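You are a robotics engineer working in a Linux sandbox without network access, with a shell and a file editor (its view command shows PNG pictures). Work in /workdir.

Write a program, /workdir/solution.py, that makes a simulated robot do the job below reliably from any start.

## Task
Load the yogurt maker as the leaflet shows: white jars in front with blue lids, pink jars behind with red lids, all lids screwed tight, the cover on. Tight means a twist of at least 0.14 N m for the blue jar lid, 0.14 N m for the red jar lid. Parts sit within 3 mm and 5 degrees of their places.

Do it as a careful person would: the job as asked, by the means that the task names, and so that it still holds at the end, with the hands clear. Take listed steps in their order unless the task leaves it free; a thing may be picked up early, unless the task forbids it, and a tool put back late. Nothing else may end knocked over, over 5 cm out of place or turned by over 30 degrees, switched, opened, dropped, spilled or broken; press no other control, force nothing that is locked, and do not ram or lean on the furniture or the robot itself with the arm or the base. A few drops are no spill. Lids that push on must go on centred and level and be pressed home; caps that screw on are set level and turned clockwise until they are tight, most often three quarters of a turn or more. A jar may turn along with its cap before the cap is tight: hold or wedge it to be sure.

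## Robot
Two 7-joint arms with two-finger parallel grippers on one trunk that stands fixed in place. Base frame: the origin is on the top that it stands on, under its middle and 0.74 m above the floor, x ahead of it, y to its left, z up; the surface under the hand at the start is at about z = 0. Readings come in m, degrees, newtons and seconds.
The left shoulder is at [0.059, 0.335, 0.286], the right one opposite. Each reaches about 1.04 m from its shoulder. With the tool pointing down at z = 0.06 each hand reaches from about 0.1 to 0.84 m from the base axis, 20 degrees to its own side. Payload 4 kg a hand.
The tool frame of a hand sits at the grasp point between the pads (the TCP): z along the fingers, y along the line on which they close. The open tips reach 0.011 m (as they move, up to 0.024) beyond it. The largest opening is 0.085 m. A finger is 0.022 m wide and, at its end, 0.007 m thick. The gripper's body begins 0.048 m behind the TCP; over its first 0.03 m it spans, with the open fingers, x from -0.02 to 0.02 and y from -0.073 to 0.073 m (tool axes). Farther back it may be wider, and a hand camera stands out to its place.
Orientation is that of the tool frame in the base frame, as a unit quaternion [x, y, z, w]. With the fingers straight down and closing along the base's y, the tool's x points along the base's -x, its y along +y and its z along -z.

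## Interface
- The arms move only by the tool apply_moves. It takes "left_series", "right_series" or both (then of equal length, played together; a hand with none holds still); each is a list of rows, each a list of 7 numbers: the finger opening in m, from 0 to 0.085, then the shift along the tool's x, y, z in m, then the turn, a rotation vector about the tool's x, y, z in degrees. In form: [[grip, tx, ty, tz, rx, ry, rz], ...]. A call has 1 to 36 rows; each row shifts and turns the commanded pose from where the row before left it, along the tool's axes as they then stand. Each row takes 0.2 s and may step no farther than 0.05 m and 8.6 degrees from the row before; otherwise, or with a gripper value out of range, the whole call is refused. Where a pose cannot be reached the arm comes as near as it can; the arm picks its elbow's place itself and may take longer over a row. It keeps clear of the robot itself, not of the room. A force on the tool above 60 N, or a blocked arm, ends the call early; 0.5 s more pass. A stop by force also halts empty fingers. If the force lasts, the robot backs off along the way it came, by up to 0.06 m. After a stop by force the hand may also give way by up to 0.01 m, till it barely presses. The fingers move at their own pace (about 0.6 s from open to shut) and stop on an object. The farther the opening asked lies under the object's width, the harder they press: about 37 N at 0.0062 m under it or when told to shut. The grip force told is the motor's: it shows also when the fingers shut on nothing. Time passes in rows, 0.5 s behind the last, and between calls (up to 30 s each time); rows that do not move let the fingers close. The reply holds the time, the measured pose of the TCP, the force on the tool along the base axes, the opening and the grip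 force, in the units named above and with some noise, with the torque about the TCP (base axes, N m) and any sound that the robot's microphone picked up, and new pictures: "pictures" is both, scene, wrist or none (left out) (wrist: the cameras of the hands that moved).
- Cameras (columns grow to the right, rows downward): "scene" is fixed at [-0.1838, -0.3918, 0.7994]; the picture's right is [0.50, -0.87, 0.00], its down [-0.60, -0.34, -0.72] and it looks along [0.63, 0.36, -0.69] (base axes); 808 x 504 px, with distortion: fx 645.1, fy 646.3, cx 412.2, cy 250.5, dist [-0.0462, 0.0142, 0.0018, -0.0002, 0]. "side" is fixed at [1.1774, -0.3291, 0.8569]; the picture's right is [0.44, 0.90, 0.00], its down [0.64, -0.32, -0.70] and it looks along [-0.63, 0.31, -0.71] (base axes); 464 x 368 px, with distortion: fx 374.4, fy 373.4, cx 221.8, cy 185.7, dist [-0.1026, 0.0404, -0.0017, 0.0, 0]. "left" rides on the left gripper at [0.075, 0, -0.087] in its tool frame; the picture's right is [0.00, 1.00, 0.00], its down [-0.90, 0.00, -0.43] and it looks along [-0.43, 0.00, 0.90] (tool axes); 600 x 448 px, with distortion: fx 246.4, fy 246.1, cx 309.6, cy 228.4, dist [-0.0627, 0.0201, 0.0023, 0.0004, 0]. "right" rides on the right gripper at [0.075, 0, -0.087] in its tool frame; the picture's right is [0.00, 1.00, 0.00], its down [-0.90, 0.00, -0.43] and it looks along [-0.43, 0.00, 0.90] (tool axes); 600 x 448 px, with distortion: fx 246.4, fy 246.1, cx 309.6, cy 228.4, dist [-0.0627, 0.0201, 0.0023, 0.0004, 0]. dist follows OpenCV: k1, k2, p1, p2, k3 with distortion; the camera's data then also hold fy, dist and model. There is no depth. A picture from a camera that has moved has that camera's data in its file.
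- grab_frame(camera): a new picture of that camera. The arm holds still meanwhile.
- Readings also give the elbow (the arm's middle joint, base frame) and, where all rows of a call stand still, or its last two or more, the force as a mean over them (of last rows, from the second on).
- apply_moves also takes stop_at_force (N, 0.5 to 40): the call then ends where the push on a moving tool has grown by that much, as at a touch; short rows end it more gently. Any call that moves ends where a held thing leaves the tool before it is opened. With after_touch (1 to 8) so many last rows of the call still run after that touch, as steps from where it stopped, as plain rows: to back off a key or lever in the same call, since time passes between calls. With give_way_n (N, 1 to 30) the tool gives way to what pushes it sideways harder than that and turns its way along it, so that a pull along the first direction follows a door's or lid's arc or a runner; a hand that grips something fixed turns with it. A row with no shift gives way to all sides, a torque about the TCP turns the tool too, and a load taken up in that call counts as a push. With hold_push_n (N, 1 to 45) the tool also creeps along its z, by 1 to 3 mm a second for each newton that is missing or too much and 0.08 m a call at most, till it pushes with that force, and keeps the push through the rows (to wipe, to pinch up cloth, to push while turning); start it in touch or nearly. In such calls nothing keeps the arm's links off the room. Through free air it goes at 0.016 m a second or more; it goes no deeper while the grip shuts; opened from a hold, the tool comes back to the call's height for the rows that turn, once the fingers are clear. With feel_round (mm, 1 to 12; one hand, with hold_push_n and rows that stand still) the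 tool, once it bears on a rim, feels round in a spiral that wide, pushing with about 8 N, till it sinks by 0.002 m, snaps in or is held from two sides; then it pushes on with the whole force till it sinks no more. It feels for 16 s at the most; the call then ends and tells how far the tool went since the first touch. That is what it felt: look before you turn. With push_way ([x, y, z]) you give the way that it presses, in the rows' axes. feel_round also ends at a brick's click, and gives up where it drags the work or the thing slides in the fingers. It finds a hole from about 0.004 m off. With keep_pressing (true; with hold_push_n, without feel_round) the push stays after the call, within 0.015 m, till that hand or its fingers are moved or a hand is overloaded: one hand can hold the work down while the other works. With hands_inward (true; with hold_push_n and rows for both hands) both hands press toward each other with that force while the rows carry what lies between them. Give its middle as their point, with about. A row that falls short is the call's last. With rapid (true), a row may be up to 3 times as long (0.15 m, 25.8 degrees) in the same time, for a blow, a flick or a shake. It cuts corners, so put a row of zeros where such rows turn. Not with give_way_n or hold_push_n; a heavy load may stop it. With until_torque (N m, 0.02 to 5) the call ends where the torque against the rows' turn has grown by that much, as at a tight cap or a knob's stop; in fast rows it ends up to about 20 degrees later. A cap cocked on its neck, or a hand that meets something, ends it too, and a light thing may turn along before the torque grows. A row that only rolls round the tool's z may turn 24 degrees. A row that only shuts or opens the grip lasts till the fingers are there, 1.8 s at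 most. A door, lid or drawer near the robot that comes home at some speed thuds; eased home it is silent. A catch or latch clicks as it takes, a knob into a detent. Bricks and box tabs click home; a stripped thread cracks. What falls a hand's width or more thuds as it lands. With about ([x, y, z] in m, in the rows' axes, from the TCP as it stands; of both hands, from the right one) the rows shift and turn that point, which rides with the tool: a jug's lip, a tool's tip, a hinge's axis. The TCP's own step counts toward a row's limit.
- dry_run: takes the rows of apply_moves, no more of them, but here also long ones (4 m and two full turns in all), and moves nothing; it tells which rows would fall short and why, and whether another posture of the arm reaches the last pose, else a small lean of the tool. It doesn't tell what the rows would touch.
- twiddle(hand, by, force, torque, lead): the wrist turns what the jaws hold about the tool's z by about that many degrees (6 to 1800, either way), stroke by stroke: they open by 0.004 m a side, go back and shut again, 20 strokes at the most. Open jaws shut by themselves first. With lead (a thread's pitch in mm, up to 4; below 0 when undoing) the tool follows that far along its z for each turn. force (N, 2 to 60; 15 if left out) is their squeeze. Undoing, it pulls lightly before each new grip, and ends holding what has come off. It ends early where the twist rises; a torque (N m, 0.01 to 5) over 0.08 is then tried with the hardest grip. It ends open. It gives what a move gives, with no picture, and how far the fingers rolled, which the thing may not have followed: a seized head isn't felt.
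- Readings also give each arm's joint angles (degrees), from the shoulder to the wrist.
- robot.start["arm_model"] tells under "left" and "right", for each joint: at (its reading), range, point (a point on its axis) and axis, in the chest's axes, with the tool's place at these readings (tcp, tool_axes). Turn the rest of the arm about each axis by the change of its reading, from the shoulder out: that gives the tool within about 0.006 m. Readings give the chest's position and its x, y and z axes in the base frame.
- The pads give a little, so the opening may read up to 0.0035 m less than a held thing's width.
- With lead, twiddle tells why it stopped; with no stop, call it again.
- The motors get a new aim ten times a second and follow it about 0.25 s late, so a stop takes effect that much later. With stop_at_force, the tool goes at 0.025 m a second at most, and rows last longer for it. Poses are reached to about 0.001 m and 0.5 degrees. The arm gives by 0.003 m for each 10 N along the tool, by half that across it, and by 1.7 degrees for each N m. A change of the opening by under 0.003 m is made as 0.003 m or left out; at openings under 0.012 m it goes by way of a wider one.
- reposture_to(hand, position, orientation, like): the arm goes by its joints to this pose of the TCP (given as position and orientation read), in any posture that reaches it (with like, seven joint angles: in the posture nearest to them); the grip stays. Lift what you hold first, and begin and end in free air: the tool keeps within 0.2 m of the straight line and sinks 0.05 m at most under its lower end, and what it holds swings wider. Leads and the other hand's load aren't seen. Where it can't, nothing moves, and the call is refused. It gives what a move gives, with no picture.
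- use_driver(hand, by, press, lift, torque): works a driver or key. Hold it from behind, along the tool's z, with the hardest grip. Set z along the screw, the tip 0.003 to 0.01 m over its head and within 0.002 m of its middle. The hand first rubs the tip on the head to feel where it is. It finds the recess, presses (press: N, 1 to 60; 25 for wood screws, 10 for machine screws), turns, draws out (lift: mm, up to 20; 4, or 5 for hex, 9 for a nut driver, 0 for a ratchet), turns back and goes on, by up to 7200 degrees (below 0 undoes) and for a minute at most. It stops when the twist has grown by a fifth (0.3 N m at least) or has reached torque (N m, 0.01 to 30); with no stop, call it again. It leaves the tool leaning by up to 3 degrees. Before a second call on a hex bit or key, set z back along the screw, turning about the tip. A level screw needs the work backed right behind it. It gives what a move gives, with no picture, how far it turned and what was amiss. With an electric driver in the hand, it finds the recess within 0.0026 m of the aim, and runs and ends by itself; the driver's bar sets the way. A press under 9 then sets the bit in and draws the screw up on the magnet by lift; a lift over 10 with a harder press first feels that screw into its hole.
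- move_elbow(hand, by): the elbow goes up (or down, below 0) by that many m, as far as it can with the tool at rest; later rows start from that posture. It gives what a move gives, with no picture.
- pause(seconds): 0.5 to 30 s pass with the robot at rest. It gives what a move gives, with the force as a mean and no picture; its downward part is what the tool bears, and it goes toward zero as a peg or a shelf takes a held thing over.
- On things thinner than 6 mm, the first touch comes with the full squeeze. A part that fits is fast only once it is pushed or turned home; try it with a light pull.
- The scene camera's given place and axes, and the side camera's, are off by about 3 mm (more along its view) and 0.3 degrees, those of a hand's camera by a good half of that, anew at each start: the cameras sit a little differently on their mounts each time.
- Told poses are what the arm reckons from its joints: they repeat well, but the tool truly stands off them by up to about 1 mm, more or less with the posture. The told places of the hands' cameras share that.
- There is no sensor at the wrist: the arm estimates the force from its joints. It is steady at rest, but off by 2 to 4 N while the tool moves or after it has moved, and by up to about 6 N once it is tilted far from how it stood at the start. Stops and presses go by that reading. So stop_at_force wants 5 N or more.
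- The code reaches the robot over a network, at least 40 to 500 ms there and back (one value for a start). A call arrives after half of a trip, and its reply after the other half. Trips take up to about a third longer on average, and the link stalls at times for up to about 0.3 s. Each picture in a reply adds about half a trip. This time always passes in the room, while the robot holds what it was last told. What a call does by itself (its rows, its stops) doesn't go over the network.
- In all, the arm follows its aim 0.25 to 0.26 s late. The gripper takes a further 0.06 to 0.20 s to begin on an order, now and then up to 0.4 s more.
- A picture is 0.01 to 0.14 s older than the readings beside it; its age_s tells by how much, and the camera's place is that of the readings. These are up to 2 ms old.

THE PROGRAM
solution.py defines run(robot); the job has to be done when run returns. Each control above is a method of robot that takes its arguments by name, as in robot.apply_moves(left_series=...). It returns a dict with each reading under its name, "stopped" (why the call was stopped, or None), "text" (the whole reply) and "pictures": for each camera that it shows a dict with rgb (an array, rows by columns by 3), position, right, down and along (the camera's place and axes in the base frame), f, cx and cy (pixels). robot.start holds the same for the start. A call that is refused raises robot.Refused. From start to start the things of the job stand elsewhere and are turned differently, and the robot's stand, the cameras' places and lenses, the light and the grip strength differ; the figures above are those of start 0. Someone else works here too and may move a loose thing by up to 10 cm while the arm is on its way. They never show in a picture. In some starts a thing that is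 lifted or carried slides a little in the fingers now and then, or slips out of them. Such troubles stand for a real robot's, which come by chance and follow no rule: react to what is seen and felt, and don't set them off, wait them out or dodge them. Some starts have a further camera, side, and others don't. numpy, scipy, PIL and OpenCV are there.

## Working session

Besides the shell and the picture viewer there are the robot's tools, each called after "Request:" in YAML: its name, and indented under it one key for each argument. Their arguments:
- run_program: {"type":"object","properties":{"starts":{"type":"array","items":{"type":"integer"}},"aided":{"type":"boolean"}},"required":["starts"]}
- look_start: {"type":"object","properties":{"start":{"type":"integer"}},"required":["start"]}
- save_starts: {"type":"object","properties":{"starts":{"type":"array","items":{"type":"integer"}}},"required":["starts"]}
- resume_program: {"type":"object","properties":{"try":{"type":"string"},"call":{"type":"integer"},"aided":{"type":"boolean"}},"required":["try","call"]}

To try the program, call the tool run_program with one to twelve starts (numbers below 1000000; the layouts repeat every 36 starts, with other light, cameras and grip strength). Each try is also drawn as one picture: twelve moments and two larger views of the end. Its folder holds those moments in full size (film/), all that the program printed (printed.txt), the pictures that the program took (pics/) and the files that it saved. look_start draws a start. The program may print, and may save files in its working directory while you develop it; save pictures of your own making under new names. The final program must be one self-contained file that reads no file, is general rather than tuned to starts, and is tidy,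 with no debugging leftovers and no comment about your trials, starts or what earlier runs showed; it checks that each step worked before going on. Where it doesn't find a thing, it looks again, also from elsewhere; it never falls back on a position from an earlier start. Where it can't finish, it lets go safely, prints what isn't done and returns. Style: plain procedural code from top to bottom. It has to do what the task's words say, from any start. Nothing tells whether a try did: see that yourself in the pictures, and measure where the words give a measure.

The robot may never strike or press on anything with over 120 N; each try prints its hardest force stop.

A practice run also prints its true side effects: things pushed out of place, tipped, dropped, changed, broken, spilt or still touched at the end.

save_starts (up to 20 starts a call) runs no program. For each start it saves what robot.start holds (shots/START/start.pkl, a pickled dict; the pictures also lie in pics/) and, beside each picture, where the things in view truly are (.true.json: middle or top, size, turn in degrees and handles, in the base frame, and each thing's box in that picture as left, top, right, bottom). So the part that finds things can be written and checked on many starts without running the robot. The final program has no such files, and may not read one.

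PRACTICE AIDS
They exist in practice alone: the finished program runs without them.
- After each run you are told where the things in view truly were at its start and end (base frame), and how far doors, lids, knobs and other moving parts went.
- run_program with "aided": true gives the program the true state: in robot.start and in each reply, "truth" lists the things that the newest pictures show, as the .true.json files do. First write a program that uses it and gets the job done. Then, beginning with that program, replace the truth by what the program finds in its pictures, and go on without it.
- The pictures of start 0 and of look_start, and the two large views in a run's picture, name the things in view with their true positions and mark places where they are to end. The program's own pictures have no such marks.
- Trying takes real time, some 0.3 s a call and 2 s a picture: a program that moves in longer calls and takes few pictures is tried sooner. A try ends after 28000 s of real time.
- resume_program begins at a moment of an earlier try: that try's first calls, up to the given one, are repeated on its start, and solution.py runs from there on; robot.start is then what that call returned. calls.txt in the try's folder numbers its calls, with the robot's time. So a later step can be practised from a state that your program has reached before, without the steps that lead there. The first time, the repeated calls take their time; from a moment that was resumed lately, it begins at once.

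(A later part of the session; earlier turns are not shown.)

```bash
cd /workdir; cat src/d_job.py; cat src/log.py; cat dev/build.sh
```

```text
# ---------------------------------------------------------------- picking and putting

def grasp_poses(shape, place, headings, pitch):
    """Poses in which the fingers close on a thing that stands at the place."""
    grip, lean = GRIPS[shape], np.radians(pitch)
    rise = grip["tips"] + tip_reach(grip["width"]) * np.cos(lean) + 0.011 * abs(np.sin(lean))
    positions = place + spin(headings) @ [-0.01 * np.sin(lean), 0, rise]
    return np.c_[positions, headings, np.full(len(headings), pitch)]


def best_heading(hand, shape, spot, pitch, opening, prisms):
    """The cost and the heading of the best grasp at a spot, which has a place and a yaw."""
    headings = spot["yaw"] + np.arange(0, 360, 180 if shape == "cover" else 7.5)
    poses = grasp_poses(shape, spot["place"], headings, pitch)
    above = poses + [0, 0, CARRY_Z - spot["place"][2], 0, 0]
    costs = pose_costs(hand, poses, opening, prisms) + pose_costs(hand, above, opening, prisms)
    return costs.min(), headings[costs.argmin()]


def choose_grasp(thing, spot, skip):
    """The cost, hand, heading and pitch that suit both taking the thing and setting it down."""
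    shape, best = shape_of(thing), (np.inf, None, None, None)
    grip = GRIPS[shape]
    for hand in HANDS:
        prisms = obstacles(hand, [thing, *skip], ahead=True)
        for pitch in PITCHES:
            cost = abs(pitch) / 10 + (pitch < 0) + (hand != S["working"])
            if cost < best[0]:
                taking, heading = best_heading(hand, shape, thing, pitch, grip["open"], prisms)
                cost += taking
            if cost < best[0]:
                cost += best_heading(hand, shape, spot, pitch, grip["free"], prisms)[0]
            if cost < best[0]:
                best = (cost, hand, heading, pitch)
    return best


def holding(hand):
    """Whether something is still between the shut fingers; if not, it is given up as lost."""
    if S["held"] and S["reading"][hand + "_grip_width"] < 0.008:
        S["held"] = None
    return S["held"] is not None


def lower(hand, pose):
    """Go down to the pose gently. Tells whether the hand got there without a touch."""
    return straight(hand, pose, 0.004, stop_at_force=6)


def neighbours_stay(view, thing):
    """Whether no loose thing near this one is gone from its place."""
    return not any(fit([view], dict(other)) < 0.2 for other in S["things"]
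                   if shape_of(other) in ("jar", "lid") and other["place"][2] == 0
                   and np.linalg.norm(other["place"] - thing["place"]) < 0.16)


def pick(hand, thing, heading, pitch, wary):
    """Take the thing, looking at it twice on the way down. Tells whether the hand has it."""
    shape = shape_of(thing)
    grip = GRIPS[shape]
    use_hand(hand)
    S["opening"][hand] = grip["open"]
    pose = grasp_poses(shape, thing["place"], [heading], pitch)[0]
    hover_z = pose[2] + CARRY_Z - thing["place"][2]
    if not travel(hand, at_height(pose, hover_z)):
        return False
    for height in (grip["height"] - grip["tips"] + 0.008, 0):
        view = look(hand)
        if not confirm([view], thing) or (wary and height and not neighbours_stay(view, thing)):
            break
        if shape == "cover":
            heading += wrap(thing["yaw"] - heading, 180)
        pose = grasp_poses(shape, thing["place"], [heading], pitch)[0]
        if not lower(hand, pose + [0, 0, height, 0, 0]):
            break
    else:
        if abs(set_opening(hand, 0.0) - grip["width"]) < 0.004:
            position, axes = tool_frame(hand)
            S["held"] = dict(hand=hand, thing=thing, origin=dict(thing),
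                             offset=axes.T @ (thing["place"] - position) * [1, 0, 1],
                             axes=axes.T @ spin(heading_of(axes)))
        else:
            set_opening(hand, grip["open"])
    rise_to(hand, hover_z)
    return holding(hand)


def placing_pose(spot, z, heading, pitch):
    """The pose that brings the held thing's foot to this height over the spot."""
    pose = np.r_[spot["place"][:2], z, heading, pitch]
    if shape_of(S["held"]["thing"]) == "cover":
        pose[3] += wrap(spot["yaw"] - heading, 180)
    pose[:3] -= orientation(pose) @ S["held"]["offset"]
    return pose


def carry_over(spot, skip=()):
    """Bring the held thing over the spot. Tells whether it got there."""
    hand, shape = S["held"]["hand"], shape_of(S["held"]["thing"])
    pitch = min(PITCHES, key=lambda pitch: abs(pitch - pose_now(hand)[4]))
    heading = best_heading(hand, shape, spot, pitch, GRIPS[shape]["free"], obstacles(hand, skip))[1]
    S["held"]["turn"] = heading, pitch
    return travel(hand, placing_pose(spot, CARRY_Z, heading, pitch)) & holding(hand)


def set_down(spot, allowed):
    """Lower the held thing till it touches, and let go if that is within the allowed height.

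    If it bears on a rim, the hand feels round for the seat. Tells whether it was felt to rest.
    """
    hand, thing, turn = (S["held"][key] for key in ("hand", "thing", "turn"))
    hover, rest = placing_pose(spot, CARRY_Z, *turn), spot["place"][2]
    straight(hand, hover)
    for _ in range(2):
        if holding(hand) and thing["place"][2] > rest + SEATED:
            lower(hand, placing_pose(spot, rest - 0.006, *turn))
    if holding(hand) and thing["place"][2] > rest + allowed:
        down = -tool_frame(hand)[1][2]
        play(hand, np.zeros((2, 6)), hold_push_n=8, feel_round=4, push_way=down.tolist())
    rests = holding(hand) and thing["place"][2] < rest + allowed
    if rests or not holding(hand):
        S["held"] = None
        thing.update(place=spot["place"], yaw=spot["yaw"])
        set_opening(hand, GRIPS[shape_of(thing)]["free"])
    rise_to(hand, hover[2])
    return rests


def put_back():
    """Set what is held down where it was taken from."""
    if S["held"] and holding(S["held"]["hand"]):
        origin = S["held"]["origin"]
        if carry_over(origin, in_well(origin["well"])):
            set_down(origin, 0.025)
        if S["held"]:
            raise Trouble(f"the {origin['kind']} can't be set down")


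def see_base(hand):
    """Look at the base, and take its place anew. Tells whether it is still about where it was."""
    stays = confirm([look(hand)], S["base"])
    carry_along()
    return stays


def put(hand, thing, well):
    """Set the held thing down in its place, let go and look. Tells whether it is there."""
    grip = GRIPS[shape_of(thing)]
    if not carry_over(resting_spot(well, grip["rest"]), in_well(well)):
        return False
    for _ in range(2):
        if not see_base(hand):
            return False
        felt = set_down(resting_spot(well, grip["rest"]), grip["slide"])
        if not S["held"]:
            return confirm([look(hand)], thing) or felt
    return False


def bring(kind, well, askew=None):
    """Take a loose thing of this kind, or one that lies askew there, to its place."""
    grip = GRIPS[kind.split()[-1]]
    for attempt in range(8):
        spot = resting_spot(well, grip["rest"])
        loose = [askew] if askew else [thing for thing in found(kind) if thing["well"] is None]
        grasps = [choose_grasp(thing, spot, in_well(well)) for thing in loose]
        chosen = int(np.argmin([grasp[0] for grasp in grasps]))
        thing, (_, hand, heading, pitch) = loose[chosen], grasps[chosen]
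        if hand is None:
            break
        if pick(hand, thing, heading, pitch, attempt == 0) and put(hand, thing, well):
            thing.update(resting_spot(well, grip["rest"]), well=well)
            return thing
        put_back()
        survey()
    raise Trouble(f"no {kind} could be brought to its place")


# ---------------------------------------------------------------- screwing

def over_lid(hand, well, z):
    """The pose, with the last joint in mid range, that has the fingertips over a lid at z."""
    tips = GRIPS["lid"]["height"] + tip_reach(PRESS_OPENING)
    pose = np.r_[resting_spot(well, z + tips)["place"], 0, 0]
    pose[3] = np.angle(wrist_offset(hand, pose) @ [1, 1j, 0], deg=True)
    return pose


def reach_lid(well):
    """Bring a hand over the lid in this well, and look at the base. Gives the hand."""
    for _ in range(3):
        choices = [(hand, over_lid(hand, well, z)) for hand in HANDS for z in (0.13, 0.10)]
        costs = [pose_costs(hand, pose[None], PRESS_OPENING, obstacles(hand, ahead=True))[0]
                 + (hand != S["working"]) + 2 * (pose[2] < 0.15) for hand, pose in choices]
        for choice in np.argsort(costs)[:np.isfinite(costs).sum()]:
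            hand, pose = choices[choice]
            use_hand(hand)
            S["opening"][hand] = PRESS_OPENING
            if travel(hand, pose):
                if see_base(hand):
                    return hand
                break
        survey()
    raise Trouble("a lid can't be reached")


def touch_lid(hand, middle, sweep):
    """Wind the wrist back and come down on the lid. Gives the height of the lid's foot."""
    straight(hand, middle)
    start = middle + [0, 0, 0, sweep, 0]
    straight(hand, start)
    lower(hand, start - [0, 0, 0.026, 0, 0])
    return pose_now(hand)[2] - tip_reach(PRESS_OPENING) - GRIPS["lid"]["height"]


def turn_lid(hand, degrees, push):
    """Press on the lid and roll the hand clockwise. Gives by how much the twist grew."""
    before = S["reading"][hand + "_torque"][2]
    count = int(np.ceil(degrees / 7.5))
    rows = np.vstack([np.zeros((4, 6)), np.tile([0, 0, 0, 0, 0, degrees / count], (count, 1))])
    play(hand, rows, hold_push_n=push)
    return S["reading"][hand + "_torque"][2] - before


def screw(lid):
    """Turn the lid with the fingertips on its top till it is down and tight.

    The push also wedges the jar in its well, so that it turns along only at a higher twist.
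    Gives the twist that the lid has taken, or None if it doesn't go down its thread.
    """
    rest = GRIPS["lid"]["rest"]
    hand = reach_lid(lid["well"])
    middle = over_lid(hand, lid["well"], rest + 0.012)
    straight(hand, middle)
    sweep = next((sweep for sweep in (120, 80, 60) if all(
        way_is_clear(hand, spaced(np.array([middle, middle + [0, 0, 0, turn, 0]]), 0.04))
        for turn in (sweep, -sweep))), 40)
    strokes = [(2 * sweep, 16)] * int(np.ceil(THREAD_TURN / (2 * sweep))) + [(45, 29)] * 10
    heights, twists = [], []
    for degrees, push in strokes:
        heights.append(touch_lid(hand, middle, degrees / 2))
        if not rest - 0.009 < heights[-1] < rest + 0.003:
            break
        twist = turn_lid(hand, degrees, push)
        rise_to(hand, middle[2])
        if push > 16 and heights[0] - heights[-1] > THREAD_DROP - 0.0007:
            twists.append(twist)
        if len(twists) >= 3 and np.mean(twists) >= TIGHT_TWIST:
            break
    rise_to(hand, middle[2] + 0.02)
    lid["place"] = resting_spot(lid["well"], heights[-1])["place"]
    return np.mean(twists) if twists else None


def close_jar(kind, well):
    """Bring a lid to the jar in this well and screw it tight; if it won't, set it on anew."""
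    lid = None
    for _ in range(3):
        lid = bring(kind, well, lid)
        twist = screw(lid)
        if twist is not None:
            if twist < TIGHT_TWIST:
                print(f"A {kind} is down on its jar, but its twist read only {twist:.2f} N m.")
            return
        if lid["place"][2] < GRIPS["lid"]["rest"] - 0.009:
            lid["well"], lid = None, None
            survey()
    raise Trouble(f"a {kind} doesn't screw down")


# ---------------------------------------------------------------- the job

def withdraw():
    """Let go of what is held, where it stands on something, and take the hands away."""
    with contextlib.suppress(Trouble, S["robot"].Refused):
        put_back()
    with contextlib.suppress(Trouble, S["robot"].Refused):
        if S["held"]:
            hand, thing = S["held"]["hand"], S["held"]["thing"]
            lower(hand, pose_now(hand) - [0, 0, thing["place"][2] + 0.005, 0, 0])
            S["held"] = None
            set_opening(hand, GRIPS[shape_of(thing)]["free"])
        for hand in HANDS:
            if pose_now(hand)[2] < 0.15:
                rise_to(hand, 0.15)
            if pose_now(hand)[2] < 0.3:
                travel(hand, PARK[hand])


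def run(robot):
    S.clear()
    S.update(robot=robot, reading=robot.start, things=[], held=None, working=None,
             base=dict(yaw=0.0), arms={hand: read_arm(robot.start, hand) for hand in HANDS},
             opening={hand: 0.085 for hand in HANDS}, lag={hand: np.zeros(6) for hand in HANDS},
             mount={hand: np.zeros(6) for hand in HANDS})
    undone = [kind for kind, wells in STEPS for _ in wells]
    try:
        get_bearings()
        for kind, wells in STEPS:
            for well in sorted(wells, key=lambda well: -np.hypot(*resting_spot(well, 0)["place"][:2])):
                if kind.endswith("lid"):
                    close_jar(kind, well)
                else:
                    bring(kind, well)
                undone.remove(kind)
    except (Trouble, robot.Refused) as trouble:
        print(f"Stopped: {trouble}. Not done: {', '.join(undone)}.")
    withdraw()


# ---- development log
import pickle as _pickle
import traceback as _tb
_run = run
_EV = []
_KINDS = {"yogurt maker base": "base", "white yogurt jar": "white jar", "pink yogurt jar": "pink jar",
          "blue jar lid": "blue lid", "red jar lid": "red lid", "clear cover": "cover", "yogurt maker leaflet": "leaflet"}


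def _say(*a, loud=False):
    line = "[%d t%.0f] " % (len(S["robot"].log) - 1, S["reading"]["time"]) + " ".join(str(x) for x in a)
    _EV.append(line)
    if loud:
        print(line[:160])


class _Spy:
    def __init__(self, robot):
        self._robot, self.log, self.start, self.Refused = robot, [], robot.start, robot.Refused
        self.truth = []
        self.keep("start", {}, robot.start)

    def keep(self, name, k, r):
        slim = {a: b for a, b in r.items() if a not in ("pictures", "arm_model")}
        slim["cams"] = {c: {a: b for a, b in p.items() if a != "rgb"} for c, p in (r.get("pictures") or {}).items()}
        if slim["cams"]:
            self.truth = r.get("truth") or []
        held = S.get("held")
        self.log.append(dict(name=name, args=k, reply=slim, held=held and dict(kind=held["thing"]["kind"], offset=held["offset"].copy(), axes=held["axes"].copy()),
                             things=[dict(t) for t in S.get("things", [])], mount={h: m.copy() for h, m in S.get("mount", {}).items()}))
        if r.get("stopped") and "as was asked" not in r["stopped"] and "it sank and" not in r["stopped"] and (held or "held thing left" not in r["stopped"]):
            _say("STOP", r["stopped"][:200], loud=True)
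        for line in r.get("text", "").split("\n"):
            if name not in ("move_elbow", "start") and any(w in line for w in ("out of reach", "sound", "thud", "crack", "click", "clear of")):
                _say("TEXT", line[:200], loud=True)

    def __getattr__(self, name):
        def call(**k):
            r = getattr(self._robot, name)(**k)
            self.keep(name, k, r)
            return r
        return call


def _err(thing):
    own = [t for t in S["robot"].truth if _KINDS.get(t["name"]) == thing["kind"]]
    if not own:
        return ""
    t = min(own, key=lambda t: np.linalg.norm(thing["place"][:2] - t["centre"][:2]))
    e = thing["place"] - np.r_[t["centre"][:2], t["foot_top_z"][0]]
    return "err %s" % np.round(e * 1e3, 1) + (" yaw %.1f" % wrap(thing["yaw"] - t["yaw"], 180 if thing["kind"] == "cover" else 360) if thing["kind"] in ("base", "cover") else "") + (" TILT %s" % t["tilt"] if t["tilt"] > 1 else "")


def _wrap(name, after):
    inner = globals()[name]

    def outer(*a, **k):
        r = inner(*a, **k)
        after(r, *a, **k)
        return r
    globals()[name] = outer


_last = {}
_wrap("fit", lambda r, views, thing, **k: _last.update(q=r, place=thing["place"]))
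_wrap("confirm", lambda r, views, thing: len(views) == 1 and _say("confirm", thing["kind"], r, "q%.2f" % _last["q"], np.round(_last["place"], 4), _err(thing), loud=not r))
_wrap("neighbours_stay", lambda r, *a: r or _say("neighbour gone", loud=True))
_wrap("search", lambda r, views: _say("search", len(views), r, loud=bool(r) or S["working"] is not None))
_wrap("calibrate", lambda r, hand: _say("calibrate", hand, r, "q%.2f" % _last["q"], np.round(S["mount"][hand] * 1e3, 1), loud=not r))
_wrap("read_wall", lambda r, view, side: _say("wall", r, side, loud=not r))
_wrap("travel", lambda r, hand, goal: r or _say("no travel", hand, np.round(goal, 3), loud=True))
_wrap("pick", lambda r, hand, thing, heading, pitch, wary: _say("PICK", r, thing["kind"], hand, round(heading), pitch, S["reading"][hand + "_grip_width"], loud=not r))
_wrap("put", lambda r, hand, thing, well: _say("PUT", r, thing["kind"], well, "off", np.round((thing["place"] - resting_spot(well, 0)["place"])[:2] * 1e3, 1), "yaw %.1f" % wrap(thing["yaw"] - S["base"]["yaw"], 180), loud=not r))
_wrap("lower", lambda r, hand, pose: S["held"] and _say("lower", r, "foot %.4f" % S["held"]["thing"]["place"][2], S["reading"][hand + "_grip_width"], S["reading"][hand + "_wrist_force"]))
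_wrap("set_down", lambda r, spot, allowed: r or _say("not felt to rest", S["held"] and "foot %.4f" % S["held"]["thing"]["place"][2], loud=True))
_wrap("play", lambda r, hand, rows, **k: "feel_round" in k and _say("FEEL", S["held"]["thing"]["kind"], "foot %.4f" % S["held"]["thing"]["place"][2], [l[-27:] for l in S["reading"]["text"].split("\n") if "first touch" in l], (S["reading"]["stopped"] or "")[28:90]))
_wrap("touch_lid", lambda r, hand, middle, sweep: _last.update(touch=r))
_wrap("turn_lid", lambda r, hand, degrees, push: _say("turn", hand, degrees, push, "touch %.4f" % _last["touch"], "twist %.2f" % r, S["reading"][hand + "_wrist_force"], S["reading"][hand + "_grip_width"]))


def run(robot):
    S.clear()
    _EV.clear()
    spy = _Spy(robot)
    try:
        _run(spy)
    except Exception:
        print(_tb.format_exc()[-900:])
    finally:
        _pickle.dump(dict(log=spy.log, arm_model=robot.start.get("arm_model")), open("log.pkl", "wb"))
        open("events.txt", "w").write("\n".join(_EV) + "\n")
#!/bin/bash
# build.sh [extra dev file]
cd /workdir
cat src/a_head.py src/b_motion.py src/c_see.py src/c_survey.py src/d_job.py > solution.py
for f in "$@"; do cat src/$f.py >> solution.py; done
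python3 -c "import ast;ast.parse(open('/workdir/solution.py').read())"
```

```bash
cd /workdir; cat src/c_see.py src/c_survey.py
```

```text
# ---------------------------------------------------------------- pictures

def ramp(values, zero, one):
    return np.clip((values - zero) / (one - zero), 0, 1)


def colour_maps(rgb):
    """For each of COLOURS, how well each pixel matches it, and a tone that steps at its edges.

    Colours are judged against the green top, which takes out the light and the colour cast.
    """
    smooth = cv2.GaussianBlur(np.float32(rgb), (0, 0), 0.7)
    red, green, blue = cv2.split(np.log((smooth + 4) / (1 - 0.7 * smooth / 255)))
    warm, cool = red - green, blue - green
    top = (warm < 0) & (cool < -0.15) & (smooth[..., 1] > 50)
    warm, cool, light = (plane - (np.median(plane[top]) if top.mean() > 0.02 else usual)
                         for plane, usual in ((warm, -0.15), (cool, -0.38), (green, 5.4)))
    not_wood = ramp(cool, -0.14, -0.04)
    pale = np.maximum(ramp(warm, 0.07, 0.13) * ramp(light, -0.5, -0.2), ramp(light, 0.5, 0.8))
    matches = [ramp(warm, 0.8, 1.1) * not_wood,
               ramp(cool - warm, 0.33, 0.53),
               ramp(warm, 0.3, 0.42) * ramp(warm, 1.15, 0.9) * ramp(cool, 0.02, 0.11),
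               pale * ramp(warm, 0.46, 0.35) * not_wood,
               ramp(cool - warm, 0.06, 0.14) * ramp(light, 0.6, 0.35),
               ramp(light, 0.5, 0.2)]
    tones = [warm / 4, (cool - warm) / 2, warm, warm + light / 4, cool, -np.exp(light) / 6]
    return np.float32(matches), np.float32(tones)


def project(view, points):
    x, y, depth = np.moveaxis((points - view["position"]) @ view["axes"], -1, 0)
    x, y = (np.clip(value / np.maximum(depth, 1e-4), -2.5, 2.5) for value in (x, y))
    k1, k2, p1, p2, k3 = view["dist"]
    r2 = x * x + y * y
    scale = 1 + r2 * (k1 + r2 * (k2 + r2 * k3))
    return np.float32(np.stack([
        view["cx"] + view["f"] * (x * scale + 2 * p1 * x * y + p2 * (r2 + 2 * x * x)),
        view["cy"] + view["fy"] * (y * scale + 2 * p2 * x * y + p1 * (r2 + 2 * y * y))], -1))


def sample(plane, pixels):
    return cv2.remap(plane, pixels, None, cv2.INTER_LINEAR)


def blank_out(mask, view, points):
    """Clear the mask where a convex body, given by its points, covers the picture."""
    hull = cv2.convexHull(np.int32(project(view, points)))
    cv2.fillConvexPoly(mask, hull, 0)
    cv2.polylines(mask, [hull], True, 0, 5)


def mount(view):
    """Put the camera where it was told to be, corrected by what is known of its mount."""
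    told, error = view["told"], S["mount"][view["hand"]]
    axes = np.transpose([told["right"], told["down"], told["along"]])
    view["position"] = told["position"] + axes @ error[:3]
    view["axes"] = axes @ Rotation.from_rotvec(error[3:]).as_matrix()


def make_view(hand, picture):
    """A hand camera's picture with its colour maps and a mask of what the hand leaves free."""
    view = dict(picture, told=picture, hand=hand)
    view["matches"], view["tones"] = colour_maps(picture["rgb"])
    mount(view)
    view["free"] = np.pad(np.ones(np.subtract(view["rgb"].shape[:2], 8), np.float32), 4)
    position, axes = tool_frame(hand)
    for low, high in hand_boxes(S["reading"][hand + "_grip_width"])[:7]:
        blank_out(view["free"], view, position + box_edges(low, high, 0.01) @ axes.T)
    return view


def look(hand):
    return make_view(hand, S["robot"].grab_frame(camera=hand)["pictures"][hand])


# ---------------------------------------------------------------- outlines

def edge_rows(points, outward, low, high, colour):
    """Rows of an outline: a point, its outward way, the foot and top of its wall, its colour."""
    rest = np.tile([low, high, COLOURS.index(colour)], (len(points), 1))
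    return np.c_[points, np.broadcast_to(outward, np.shape(points)), rest]


def round_outline(radius, low, high, colour, middle=(0, 0)):
    outward = circle(1, 0, 40)[:, :2]
    return edge_rows(middle + radius * outward, outward, low, high, colour)


def box_outline(half, low, high, colour, count, sense=1):
    """The sides of a rectangle, with the colour inside it or, with sense -1, outside."""
    rows = []
    for outward in SIDES:
        along = np.abs(outward[::-1]) * half
        shares = np.linspace(-0.9, 0.9, max(4, int(count * along.sum() / half.max())))
        points = outward * half + np.outer(shares, along)
        rows.append(edge_rows(points, sense * outward, low, high, colour))
    return np.vstack(rows)


def outline(kind):
    """The edges by which a kind of thing is found."""
    colour = kind.split()[0]
    if kind.endswith("lid"):
        return round_outline(0.0279, 0.005, GRIPS["lid"]["height"], colour)
    if kind.endswith("jar"):
        return round_outline(YOGURT_RADIUS, *YOGURT_Z, colour)
    if kind == "cover":
        return np.vstack([box_outline(HANDLE_HALF, COVER_HEIGHT, HANDLE_TOP, "blue", 14),
                          box_outline(COVER_HALF, 0, COVER_HEIGHT, "clear", 14)])
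    if kind == "base":
        wells = [round_outline(WELL_RADIUS, DECK_Z, DECK_Z, "dark", middle)[::2]
                 for well, middle in enumerate(WELLS) if not in_well(well)]
        return np.vstack([box_outline(BASE_HALF, DECK_Z, RIM_Z, "blue", 30), *wells,
                          box_outline(BASE_HALF - RIM_WIDTH, DECK_Z, RIM_Z, "dark", 30, -1)])
    rows, ends = [], LEAFLET_LENGTH / 2 * np.array([-1, 1])
    for share in (0, 0.25, 0.5, 0.75, 1):
        y, z = LEAFLET_LEAN * share, LEAFLET_HEIGHT * share
        if share in (0, 1):
            points, outward = np.c_[np.linspace(*ends, 14)[1:-1], [y] * 12], [0, 4 * share - 2]
        else:
            points, outward = np.c_[np.repeat(ends, 4), [y] * 8], np.repeat([[-2, 0], [2, 0]], 4, 0)
        rows.append(edge_rows(points, outward, z, z, "white"))
    return np.vstack(rows)


def free_mask(view, thing):
    """Where neither the hand nor another part may hide the thing in the picture."""
    mask = view["free"].copy()
    for other in S["things"]:
        apart = np.linalg.norm((other["place"] - thing["place"])[:2]) > 0.02
        if shape_of(other) in ("jar", "lid"):
            hides = apart or thing["kind"] == "base"
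        else:
            hides = apart and other["kind"] == "base" and thing["place"][2] == 0
        if hides:
            blank_out(mask, view, to_world(other, body_points(shape_of(other))))
    return mask


def find_edges(view, mask, thing, reach):
    """Seek the edge across each free point of the thing's outline.

    Gives the points, how many pixels each edge moves as its point is shifted, and how many
    pixels away the edges were found (nan where there is none).
    """
    rows = outline(thing["kind"])
    points = to_world(thing, rows[:, :3] * [1, 1, 0])
    outward = (rows[:, 2:5] * [1, 1, 0]) @ spin(thing["yaw"]).T
    away = ((points - view["position"]) * outward).sum(1)
    points[:, 2] += np.where(away > 0, rows[:, 5], rows[:, 4])
    pixels = project(view, points)
    along, across = (project(view, points + 0.001 * way) - pixels
                     for way in (np.cross(outward, [0, 0, 1]), outward))
    normals = along[:, ::-1] * [1, -1] / (np.linalg.norm(along, axis=1, keepdims=True) + 1e-9)
    scale = 1000 * (normals * across).sum(1)
    normals, scale = normals * np.sign(scale)[:, None], np.abs(scale)
    rates = outward * scale[:, None]
    rates[:, 2] = scale * away / (view["position"][2] - points[:, 2])

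    steps = np.arange(-60, 61) / 2
    lines = np.float32(pixels[:, None] + steps[:, None] * normals[:, None])
    tones = np.array([sample(tone, lines) for tone in view["tones"]])
    tones = tones[rows[:, 6].astype(int), np.arange(len(rows))]
    free = cv2.erode(sample(mask, lines), np.ones((1, 7))) > 0.9
    drops = np.roll(tones, 3, 1) - np.roll(tones, -3, 1)
    near = free & (np.abs(steps) <= np.clip(reach * scale, 2.5, 27)[:, None])
    best = np.where(near, drops, -1).argmax(1)
    before, peak, after = np.take_along_axis(drops, best[:, None] + [-1, 0, 1], 1).T
    misses = steps[best] + (after - before) / (4 * np.maximum(2 * peak - before - after, 1e-6))
    misses[(peak < 0.05) | (peak < before) | (peak < after)] = np.nan
    seen = free[:, steps == 0].ravel()
    return points[seen], rates[seen], misses[seen]


def robust_step(rates, misses, doubts):
    """The change that explains most of the misses; doubts tell how large its parts may be."""
    known = np.isfinite(misses)
    rates, misses = rates[known] * doubts, misses[known]
    step = np.zeros(len(doubts))
    for spread in (16, 8, 4, 2, 1.2, 0.8, 0.8):
        weighted = rates.T / (1 + ((misses - rates @ step) / spread) ** 2) ** 2
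        step = np.linalg.solve(weighted @ rates + np.eye(len(doubts)), weighted @ misses)
    return step * doubts


def fit(views, thing, calibrate=False):
    """Move the thing a little, till its outline lies on the edges in the views.

    With calibrate, the camera's mount is corrected along with it. Gives the share of the free
    outline that lies on an edge, or nan if too little of it is free.
    """
    masks = [free_mask(view, thing) for view in views]
    doubts = np.r_[0.004, 0.004, 0, 0.03 * (shape_of(thing) in ("base", "cover")),
                   calibrate * np.repeat([0.002, 0.003], 3)]
    for reach in (0.01, 0.005, 0.003, 0.002):
        all_rates, misses = [], []
        for view, mask in zip(views, masks):
            mount(view)
            points, rates, missed = find_edges(view, mask, thing, reach)
            all_rates.append(np.c_[rates, np.cross(points - thing["place"], rates)[:, 2],
                                   -rates @ view["axes"],
                                   -np.cross(points - view["position"], rates) @ view["axes"]])
            misses.append(missed)
        misses = np.concatenate(misses)
        step = robust_step(np.vstack(all_rates), misses, doubts)
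        thing["place"] = thing["place"] + step[:3]
        thing["yaw"] += np.degrees(step[3])
        S["mount"][views[0]["hand"]] += step[4:]
    return np.mean(np.abs(misses) < 1.5) if len(misses) >= 14 else np.nan


def confirm(views, thing):
    """Whether the thing shows where it is thought to be; if so, its place is refined."""
    before = dict(thing)
    if fit(views, thing) > 0.45 and np.linalg.norm(thing["place"] - before["place"]) < 0.01:
        return True
    thing.update(before)
    return False


# ---------------------------------------------------------------- searching the top

def layer(views, colour, z):
    """A map of how well the plane at this height matches the colour; close views count most."""
    points = np.dstack([*GRID, np.full(GRID[0].shape, z)])
    total, weight = 0, 0.05
    for view in views:
        pixels = project(view, points)
        distance = np.linalg.norm(points - view["position"], axis=2)
        seen = sample(view["free"], pixels) * (view["position"][2] - z) / distance ** 3
        total, weight = total + seen * sample(view["matches"][colour], pixels), weight + seen
    return np.float32(total / weight)


def votes(views, kind):
    """Maps of how well the outline fits at each place, and of the yaw at which it fits best."""
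    rows = outline(kind)
    if kind == "base":
        rows = rows[rows[:, 6] == COLOURS.index("blue")]
    layers = {key: layer(views, int(key[1]), key[0]) for key in set(map(tuple, rows[:, 5:]))}
    yaws = np.arange(0, {"base": 180, "cover": 180, "leaflet": 360}.get(kind, 1), 3)
    size = int(np.linalg.norm(rows[:, :2], axis=1).max() / CELL) + 6
    scores = np.zeros((len(yaws), *GRID[0].shape), np.float32)
    for score, turn in zip(scores, spin(yaws)[:, :2, :2]):
        for key, plane in layers.items():
            own = rows[(rows[:, 5:] == key).all(1)]
            kernel = np.zeros((2 * size + 1, 2 * size + 1), np.float32)
            for out, sign in ((-0.003, 1), (0.007, -1)):
                cells = (own[:, :2] + out * own[:, 2:4]) @ turn.T / CELL + size
                np.add.at(kernel, tuple(np.rint(cells).astype(int).T), sign / len(rows))
            score += cv2.filter2D(plane, -1, kernel, borderType=cv2.BORDER_REPLICATE)
    return scores.max(0), yaws[scores.argmax(0)]


def has_room(place):
    """Whether a thing can stand there: in front of the wall, and not where another one is."""
    behind = any((place - leaflet["place"]) @ spin(leaflet["yaw"])[:, 1] > LEAFLET_LEAN
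                 for leaflet in found("leaflet"))
    nearest = min(distances(place + [0, 0, 0.01], row) for row in standing_prisms())
    return nearest > 0.015 and not behind


def carry_along():
    """What is in the wells goes with the base."""
    for thing in S["things"]:
        if thing["well"] is not None:
            thing.update(resting_spot(thing["well"], thing["place"][2]))


def search(views):
    """Find all that isn't in a well. Gives the kinds of which some are missing."""
    S["things"] = [thing for thing in S["things"] if thing["well"] is not None]
    for kind, count in COUNTS.items():
        scores, yaws = votes(views, kind)
        while len(found(kind)) < count and scores.max() > (0.55 if kind == "leaflet" else 0.35):
            cell = np.unravel_index(scores.argmax(), scores.shape)
            place = np.array([GRID[0][cell], GRID[1][cell], 0])
            scores[np.hypot(GRID[0] - place[0], GRID[1] - place[1]) < 0.045] = 0
            thing = dict(kind=kind, place=place, yaw=float(yaws[cell]), well=None)
            if kind == "base":
                thing["yaw"] = S["base"]["yaw"] + wrap(thing["yaw"] - S["base"]["yaw"], 180)
            if kind == "leaflet" or ((kind == "base" or has_room(place))
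                                     and fit(views, thing) > 0.4):
                S["things"].append(thing)
        if kind == "base" and found(kind):
            S["base"] = found(kind)[0]
            carry_along()
    return [kind for kind, count in COUNTS.items() if len(found(kind)) < count]


def survey():
    """Look over the top from above till everything is found. Gives the views."""
    views = []
    for shift in SURVEY_SHIFTS:
        for hand in ("left", "right") if S["working"] == "left" else ("right", "left"):
            for pose in [*(SURVEY[hand] + np.array(shift)), PARK[hand]]:
                if travel(hand, pose):
                    views.append(look(hand))
        missing = search(views[-12:])
        if not missing:
            return views[-12:]
    raise Trouble("not found: " + ", ".join(missing))


def calibrate(hand):
    """Look down on the base from three sides, which shows how the camera sits on its mount."""
    use_hand(hand)
    shoulder = S["arms"][hand]["shoulder"]
    x, y, _ = S["base"]["place"] - shoulder
    swing = np.degrees(np.arctan2(y, x))
    spot = shoulder + spin(swing) @ [np.clip(np.hypot(x, y), 0.3, 0.62), 0, 0]
    views = [look(hand) for turn, z in ((-100, 0.25), (0, 0.19), (100, 0.25))
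             if travel(hand, np.r_[spot[:2], z, swing + turn, 0])]
    if len(views) > 1 and fit(views, S["base"], calibrate=True) > 0.6:
        return True
    S["mount"][hand] = np.zeros(6)
    return False


def read_wall(view, side):
    """Tells 1 if that long wall of the base has the lettering, -1 if the socket, else 0."""
    z, x = np.mgrid[0.004:0.046:0.001, -0.125:0.125:0.001]
    wall = np.dstack([-side * x, np.full_like(x, side * BASE_HALF[1]), z])
    pixels = project(view, to_world(S["base"], wall))
    shade = sample(np.float32(view["rgb"][..., 0]), pixels) + 4
    ink = 1 - shade / cv2.morphologyEx(shade, cv2.MORPH_CLOSE, np.ones((27, 27)))
    patches = [(abs(x - middle) < half) & (abs(z - height) < 0.003) for middle, half, height
               in ((-0.064, 0.045, 0.0095), (0.01, 0.015, 0.0095), (-0.073, 0.008, 0.029))]
    if sample(free_mask(view, S["base"]), pixels)[np.any(patches, 0)].mean() < 0.9:
        return 0
    letters, blank, socket = (ink[patch].mean() for patch in patches)
    return int(letters - blank > 0.08 and socket < 0.15) - int(socket > 0.35 and letters < 0.2)


def wall_poses(side, along, out):
    """Poses in which the camera looks at a long wall of the base from above a spot before it."""
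    turns = np.arange(0, 360, 45)
    outward = S["base"]["yaw"] + np.degrees(np.arctan2(side * out, along))
    poses = np.c_[np.zeros((len(turns), 3)), outward + turns, 10 - 35 * np.cos(np.radians(turns))]
    eye = to_world(S["base"], [along, side * (BASE_HALF[1] + out), 0.23])
    poses[:, :3] = eye - orientation(poses) @ CAMERA_PLACE
    return poses


def find_front():
    """Look at the base's free long wall, and set its yaw so that the front row is in front."""
    base = S["base"]
    side = np.sign((base["place"] - found("leaflet")[0]["place"]) @ spin(base["yaw"])[:, 1])
    for along, out in ((0, 0.19), (-0.1, 0.16), (0.1, 0.16), (0, 0.13), (-0.15, 0.12), (0.15, 0.12)):
        poses = wall_poses(side, along, out)
        for hand in (S["working"], OTHER[S["working"]]):
            costs = pose_costs(hand, poses, 0.085, obstacles(hand, ahead=True))
            if np.isfinite(costs.min()):
                use_hand(hand)
                marks = travel(hand, poses[costs.argmin()]) and read_wall(look(hand), side)
                if marks:
                    base["yaw"] += 180 * (marks == side)
                    return True
    return False


def get_bearings():
    """Find the things, the cameras' mounts and the base's front."""
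    for hand in HANDS:
        pose = pose_now(hand)
        if pose[2] < 0.33:
            pose[:2] += 0.08 * (S["arms"][hand]["shoulder"][:2] - pose[:2])
            straight(hand, at_height(pose, 0.33))
    for _ in range(3):
        views = survey()
        if calibrate("left") and calibrate("right") and find_front():
            for thing in S["things"]:
                confirm(views, thing)
            return
    raise Trouble("the base and its front can't be made out")
```

```bash
cd /workdir; cat dev/pic.py; ls; ls runs* 2>/dev/null | tail -40; cat dev/showlog.py; cat dev/mock.py
```

```text
import sys; sys.path.insert(0,'/workdir/dev')
from data import *
# pic.py cols scale crop|- run:call ...
cols,scale,crop=int(sys.argv[1]),float(sys.argv[2]),sys.argv[3]
ims=[]
for a in sys.argv[4:]:
    run,calls=a.split(':'); calls=[int(c) for c in calls.split(',')]
    for i,h,p,last,T,held in shots('/workdir/runs/'+run):
        if i in calls:
            im=p['rgb'][:,:,::-1]
            if crop!='-': x0,y0,x1,y1=map(int,crop.split(',')); im=im[y0:y1,x0:x1]
            im=cv2.resize(im,None,fx=scale,fy=scale,interpolation=cv2.INTER_CUBIC)
            cv2.putText(im,f'{run[4:]}:{i}',(4,14),0,.5,(0,255,255),1); ims.append(im)
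while len(ims)%cols: ims.append(ims[0]*0)
cv2.imwrite('/workdir/dev/a.png',np.vstack([np.hstack(ims[i:i+cols]) for i in range(0,len(ims),cols)]))
dev
pics
runs
shots
solution.py
src
start0
008_start0
009_start0
010_start0
011_start0
012_start0
014_start0
015_start2
015_start29
015_start35
015_start8
016_start0
017_start29
018_start29
019_start29
020_start1
020_start10
020_start14
020_start17
020_start20
020_start23
020_start26
020_start30
020_start32
020_start4
020_start7
020_start71
021_start2
021_start29
021_start3
021_start35
022_start2
023_start29
024_start1
024_start12
024_start29
024_start30
024_start32
024_start35
025_start12
026_start12
import sys,pickle,numpy as np
from scipy.spatial.transform import Rotation as Rot
L=pickle.load(open(sys.argv[1]+'/log.pkl','rb'))['log']
a,b=int(sys.argv[2]),int(sys.argv[3]); watch=sys.argv[4] if len(sys.argv)>4 else None
for i in range(a,min(b+1,len(L))):
    e=L[i]; r=e['reply']; k=e['args']
    h='left' if 'left_series' in k else 'right' if 'right_series' in k else k.get('hand') or k.get('camera')
    s=f"{i} {e['name'][:6]} {h}"
    if h and h+'_position' in r:
        R=Rot.from_quat(r[h+'_orientation']).as_matrix()
        rows=k.get(h+'_series',[[0]])
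        s+=f" n{len(rows)} g{rows[0][0]} t{r['time']:.1f} p{np.round(r[h+'_position'],4).tolist()} h{np.degrees(np.arctan2(R[0,1],-R[1,1])):.1f} pi{np.degrees(np.arctan2(R[2,0],-R[2,2])):.1f} ro{np.degrees(np.arcsin(R[2,1])):.1f} F{r[h+'_wrist_force']} T{r[h+'_torque']} w{r[h+'_grip_width']} {({a:b for a,b in k.items() if 'series' not in a and a not in('position','orientation','like','hand')}) or ''} {(r['stopped'] or '')[:70]}"
    if watch and r.get('truth') and r['cams']:
        s+=' '+str([(t['centre'],t['yaw'],t['tilt']) for t in r['truth'] if watch in t['name']])
    print(s)
"""Kinematic stand-in for the robot: checks the planning on all layouts (optionally with things moved)."""
import sys,pickle,time,io,contextlib,types,copy,os; sys.path.insert(0,'/workdir/dev')
os.environ['OMP_NUM_THREADS']='1'; os.environ['OPENBLAS_NUM_THREADS']='1'
import numpy as np
from scipy.spatial.transform import Rotation as Rot
from survey import truth
from data import things
sol=types.ModuleType('s'); exec(compile(''.join(open('/workdir/src/'+f).read() for f in ['a_head.py','b_motion.py','c_see.py','c_survey.py','d_job.py']),'all','exec'),sol.__dict__)
S=sol.S
def pose_of(p,R): return np.r_[p,sol.heading_of(R),np.degrees(np.arctan2(R[2,0],-R[2,2]))]
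class Mock:
    class Refused(Exception): pass
    def __init__(s,n,seed):
        s.start=pickle.load(open(f'/workdir/shots/{n}/start.pkl','rb')); s.T=things(truth(n)); s.seed=seed
        s.q={h:np.array(s.start[h+'_joint angles']) for h in sol.HANDS}; s.g={h:.085 for h in sol.HANDS}; s.t=0; s.calls=0; s.pics=0; s.rep=0; s.el=0; s.roll=0; s.width=.054; s.notes=[]; s.push=0
    def read(s,stopped=None):
        r=dict(stopped=stopped,time=round(s.t,1),text='')
        for h in sol.HANDS:
            pts,ax,R=sol.forward(h,s.q[h]); r[h+'_position']=pts[-1]; r[h+'_orientation']=Rot.from_matrix(R).as_quat(); r[h+'_joint angles']=np.round(s.q[h],1).tolist()
            r[h+'_grip_width']=s.g[h] or s.width; r[h+'_wrist_force']=[0,0,0]; r[h+'_torque']=[0,0,.2*s.push]; r[h+'_elbow']=np.round(pts[3],3)
        return r
    def apply_moves(s,left_series=None,right_series=None,**k):
        s.calls+=1; s.push='hold_push_n' in k
        for h,rows in(('left',left_series),('right',right_series)):
            if not rows: continue
            assert 1<=len(rows)<=36
            pts,ax,R=sol.forward(h,s.q[h]); p=pts[-1]
            for row in rows:
                row=np.array(row); s.g[h]=row[0]
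                assert np.linalg.norm(row[1:4])<=.05 and (np.linalg.norm(row[4:])<=8.6 or (not row[1:6].any() and abs(row[6])<=24)),row
                p=p+R@row[1:4]; R=R@Rot.from_rotvec(row[4:],degrees=True).as_matrix(); stop=None
                floor=.0775-min(s.roll,450)/450*.005+.014+sol.tip_reach(.036)
                if 'stop_at_force' in k and row[0]==.036 and p[2]<floor: p[2]=floor; stop='touch'
                s.q[h]=sol.track(h,s.q[h],pose_of(p,R)[None])[0]
                pts=sol.forward(h,s.q[h])[0]
                if sol.joint_room(h,s.q[h])<0 or np.linalg.norm(pts[-1]-p)>.003: s.notes.append('LIMIT %s %s %s'%(h,np.round(s.q[h]),np.round(p,3)))
                s.t+=max(.2,np.linalg.norm(row[1:4])/.025*('stop_at_force' in k))
                if 'hold_push_n' in k: s.roll+=row[6]
                if stop: s.t+=.8; return s.read(stop)
        s.t+=.8; return s.read()
    def reposture_to(s,hand,position,orientation,like):
        pose=pose_of(position,Rot.from_quat(orientation).as_matrix())
        s.q[hand]=sol.track(hand,np.array(like),np.array([pose,pose]))[-1]; s.t+=2; s.rep+=1; s.calls+=1; return s.read()
    def move_elbow(s,hand,by):
        pose=sol.pose_now(hand); up=sol.elbow_up(hand,pose); s.el+=1; s.calls+=1; s.t+=2
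        for _ in range(30):
            hinges=sol.forward(hand,np.array([s.q[hand],up]))[1][:,3]
            if hinges[0]@hinges[1]>np.cos(np.radians(24)): break
            s.q[hand]=sol.track(hand,s.q[hand]+.1*(up-s.q[hand]),np.array([pose,pose]))[-1]
        return s.read()
def look(hand): S['robot'].pics+=1; return {}
def search(views):
    m=S['robot']
    if not S['things']:
        S['things']=m.T; S['base']=sol.found('base')[0]
        if m.seed:
            rng=np.random.default_rng(m.seed)
            for t in m.T:
                if sol.shape_of(t) in('jar','lid') and rng.random()<.5:
                    for _ in range(20):
                        a=rng.uniform(0,6.3); p=t['place']+rng.uniform(.04,.1)*np.array([np.cos(a),np.sin(a),0])
                        if min(sol.distances(p+[0,0,.01],r) for r in sol.standing_prisms([t]))>.047: t['place']=p; break
    else: m.notes.append('resurvey')
    return []
sol.look=look; sol.search=search; sol.confirm=lambda v,t:True; sol.fit=lambda *a,**k:1.0; sol.read_wall=lambda v,side:-side
_travel=sol.travel; _pick=sol.pick; _choose=sol.choose_grasp
def travel(hand,goal):
    ok=_travel(hand,goal)
    if not ok: S['robot'].notes.append('no way %s %s->%s'%(hand,np.round(sol.pose_now(hand),2),np.round(goal,2)))
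    if not ok and os.environ.get('WHY'): why(hand,goal)
    return ok
def why(hand,goal):
    s=sol; P=lambda *a:print(*a,file=sys.stderr)
    P('WHY',hand,'from',np.round(s.pose_now(hand),3),np.round(s.joints_now(hand)),'to',np.round(goal,3),np.round(s.elbow_up(hand,goal)))
    for k,w in enumerate(s.ways(hand,goal)):
        if k not in (0,1,2,3,8,10,16): continue
        q=np.vstack([s.joints_now(hand),s.track(hand,s.joints_now(hand),w)]); room=s.joint_room(hand,q); ob=s.obstacles(hand)
        near=s.gaps(hand,q,np.vstack([s.pose_now(hand),w]),S['opening'][hand],ob); bad=near-np.minimum(.004,near[0]-.002); i,j=np.unravel_index(bad.argmin(),bad.shape)
        c=s.forward(hand,q)[0]; e=(c[:,3]-c[:,1])@s.spin(s.found('leaflet')[0]['yaw'])[:,1]
        P('   ',k,'reach %.3f'%np.linalg.norm(s.wrist_offset(hand,w),axis=1).max(),'room %.0f@%d/%d'%(room.min(),room.argmin(),len(w)),np.round(q[room.argmin()]),'end',np.round(q[-1]),'elbow %.3f..%.3f max %.3f'%(e[0],e[-1],e.max()),'gap %.3f@%d ob%d'%(near[i,j],i,j),np.round(ob[j][:3],2))
def pick(hand,thing,heading,pitch,*a):
    m=S['robot']; m.width=sol.GRIPS[sol.shape_of(thing)]['width']; m.plans.append('%s%d:%.0f'%(hand[0],pitch,m.costs.get(id(thing),0))); return _pick(hand,thing,heading,pitch,*a)
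def choose(thing,*a):
    r=_choose(thing,*a); S['robot'].costs[id(thing)]=r[0]; return r
_screw=sol.screw
def screw(lid): S['robot'].roll=0; return _screw(lid)
sol.screw=screw
sol.travel=travel; sol.pick=pick; sol.choose_grasp=choose
def one(a):
    n,seed=a; m=Mock(n,seed); m.plans=[]; m.costs={}; t=time.time(); out=io.StringIO()
    with contextlib.redirect_stdout(out): sol.run(m)
    return ' '.join(map(str,[n,'cpu %.0f sim %.0f calls %d pics %d rep %d el %d'%(time.time()-t,m.t,m.calls,m.pics,m.rep,m.el),' '.join(m.plans),m.notes[:3] or '',out.getvalue().strip()]))
if __name__=='__main__':
    from multiprocessing import Pool
    seed=int(os.environ.get('SEED',0)); starts=[int(a) for a in sys.argv[1:]] or range(36)
    for o in Pool(2).imap(one,[(n,seed and seed*100+n) for n in starts]): print(o,flush=True)
```

```bash
cd /workdir; python3 dev/pic.py 3 1 - 024_start30:102,104,109 024_start29:199,219 024_start30:115; cat runs/024_start30/events.txt | tail -40
```

```text
[264 t652] confirm base True q0.75 [ 0.3982 -0.2712  0.    ] err [-0.8 -1.2  0. ] yaw 0.4
[266 t656] lower False foot 0.0843 0.0531 [-1.0, 0.6, 0.8]
[267 t657] lower False foot 0.0844 0.0531 [-1.0, 0.9, 0.9]
[268 t674] FEEL red lid foot 0.0839 [' [0.0008, -0.0004, -0.0004]'] 
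[269 t675] not felt to rest foot 0.0948
[269 t675] PUT False red lid 5 off [1.  1.3] yaw 30.0
[272 t685] lower False foot -0.0004 0.0531 [1.2, 0.3, -1.6]
[286 t702] search 6 []
[288 t715] confirm red lid True q0.78 [ 0.2498 -0.2204  0.    ] 
[290 t721] confirm red lid True q0.60 [ 0.2498 -0.2203  0.    ] 
[293 t726] PICK True red lid left 338 15 0.0531
[295 t728] confirm base True q0.69 [ 0.3981 -0.2711  0.    ] err [-0.9 -1.1  0. ] yaw 0.5
[297 t732] lower False foot 0.0844 0.0531 [2.9, 1.2, 0.1]
[298 t733] lower False foot 0.0844 0.0531 [1.1, 1.6, -0.7]
[299 t750] FEEL red lid foot 0.0839 [' [0.0004, -0.0005, -0.0005]'] 
[300 t751] not felt to rest foot 0.0956
[301 t751] confirm base True q0.73 [ 0.398  -0.2714  0.    ] err [-1.  -1.4  0. ] yaw 0.4
[303 t755] lower False foot 0.0829 0.0531 [1.0, -2.2, -0.4]
[304 t756] lower False foot 0.0829 0.0531 [1.3, -2.3, -1.2]
[305 t773] FEEL red lid foot 0.0816 ['[-0.0004, -0.0008, -0.0013]'] 
[306 t774] not felt to rest foot 0.0952
[306 t774] PUT False red lid 5 off [-0.4  1.6] yaw 30.5
[309 t784] lower False foot -0.0027 0.0531 [0.0, 0.1, 0.2]
[323 t801] search 6 []
[325 t812] confirm red lid True q0.75 [ 0.2482 -0.2226  0.    ] 
[327 t818] confirm red lid True q0.53 [ 0.2476 -0.2226  0.    ] 
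[330 t824] PICK True red lid left 330 15 0.0545
[332 t826] confirm base True q0.72 [ 0.3982 -0.2712  0.    ] err [-0.8 -1.2  0. ] yaw 0.4
[334 t829] lower False foot 0.0846 0.0545 [1.4, -1.6, 0.5]
[335 t831] lower False foot 0.0845 0.0545 [0.4, -1.1, 1.3]
[336 t848] FEEL red lid foot 0.0814 [' [0.0009, -0.0001, -0.0027]'] 
[337 t849] not felt to rest foot 0.0960
[338 t849] confirm base True q0.71 [ 0.3981 -0.271   0.    ] err [-0.9 -1.   0. ] yaw 0.5
[340 t853] lower False foot 0.0817 0.0531 [0.6, 0.1, -0.6]
[341 t854] lower False foot 0.0818 0.0531 [-0.1, -0.3, -1.5]
[342 t871] FEEL red lid foot 0.0813 [' [0.0003, -0.0007, -0.0002]'] 
[343 t872] not felt to rest foot 0.0954
[343 t872] PUT False red lid 5 off [1.5 1.1] yaw 29.9
[346 t882] lower False foot -0.0029 0.0531 [0.7, -0.9, 0.2]
[360 t900] search 6 []
```

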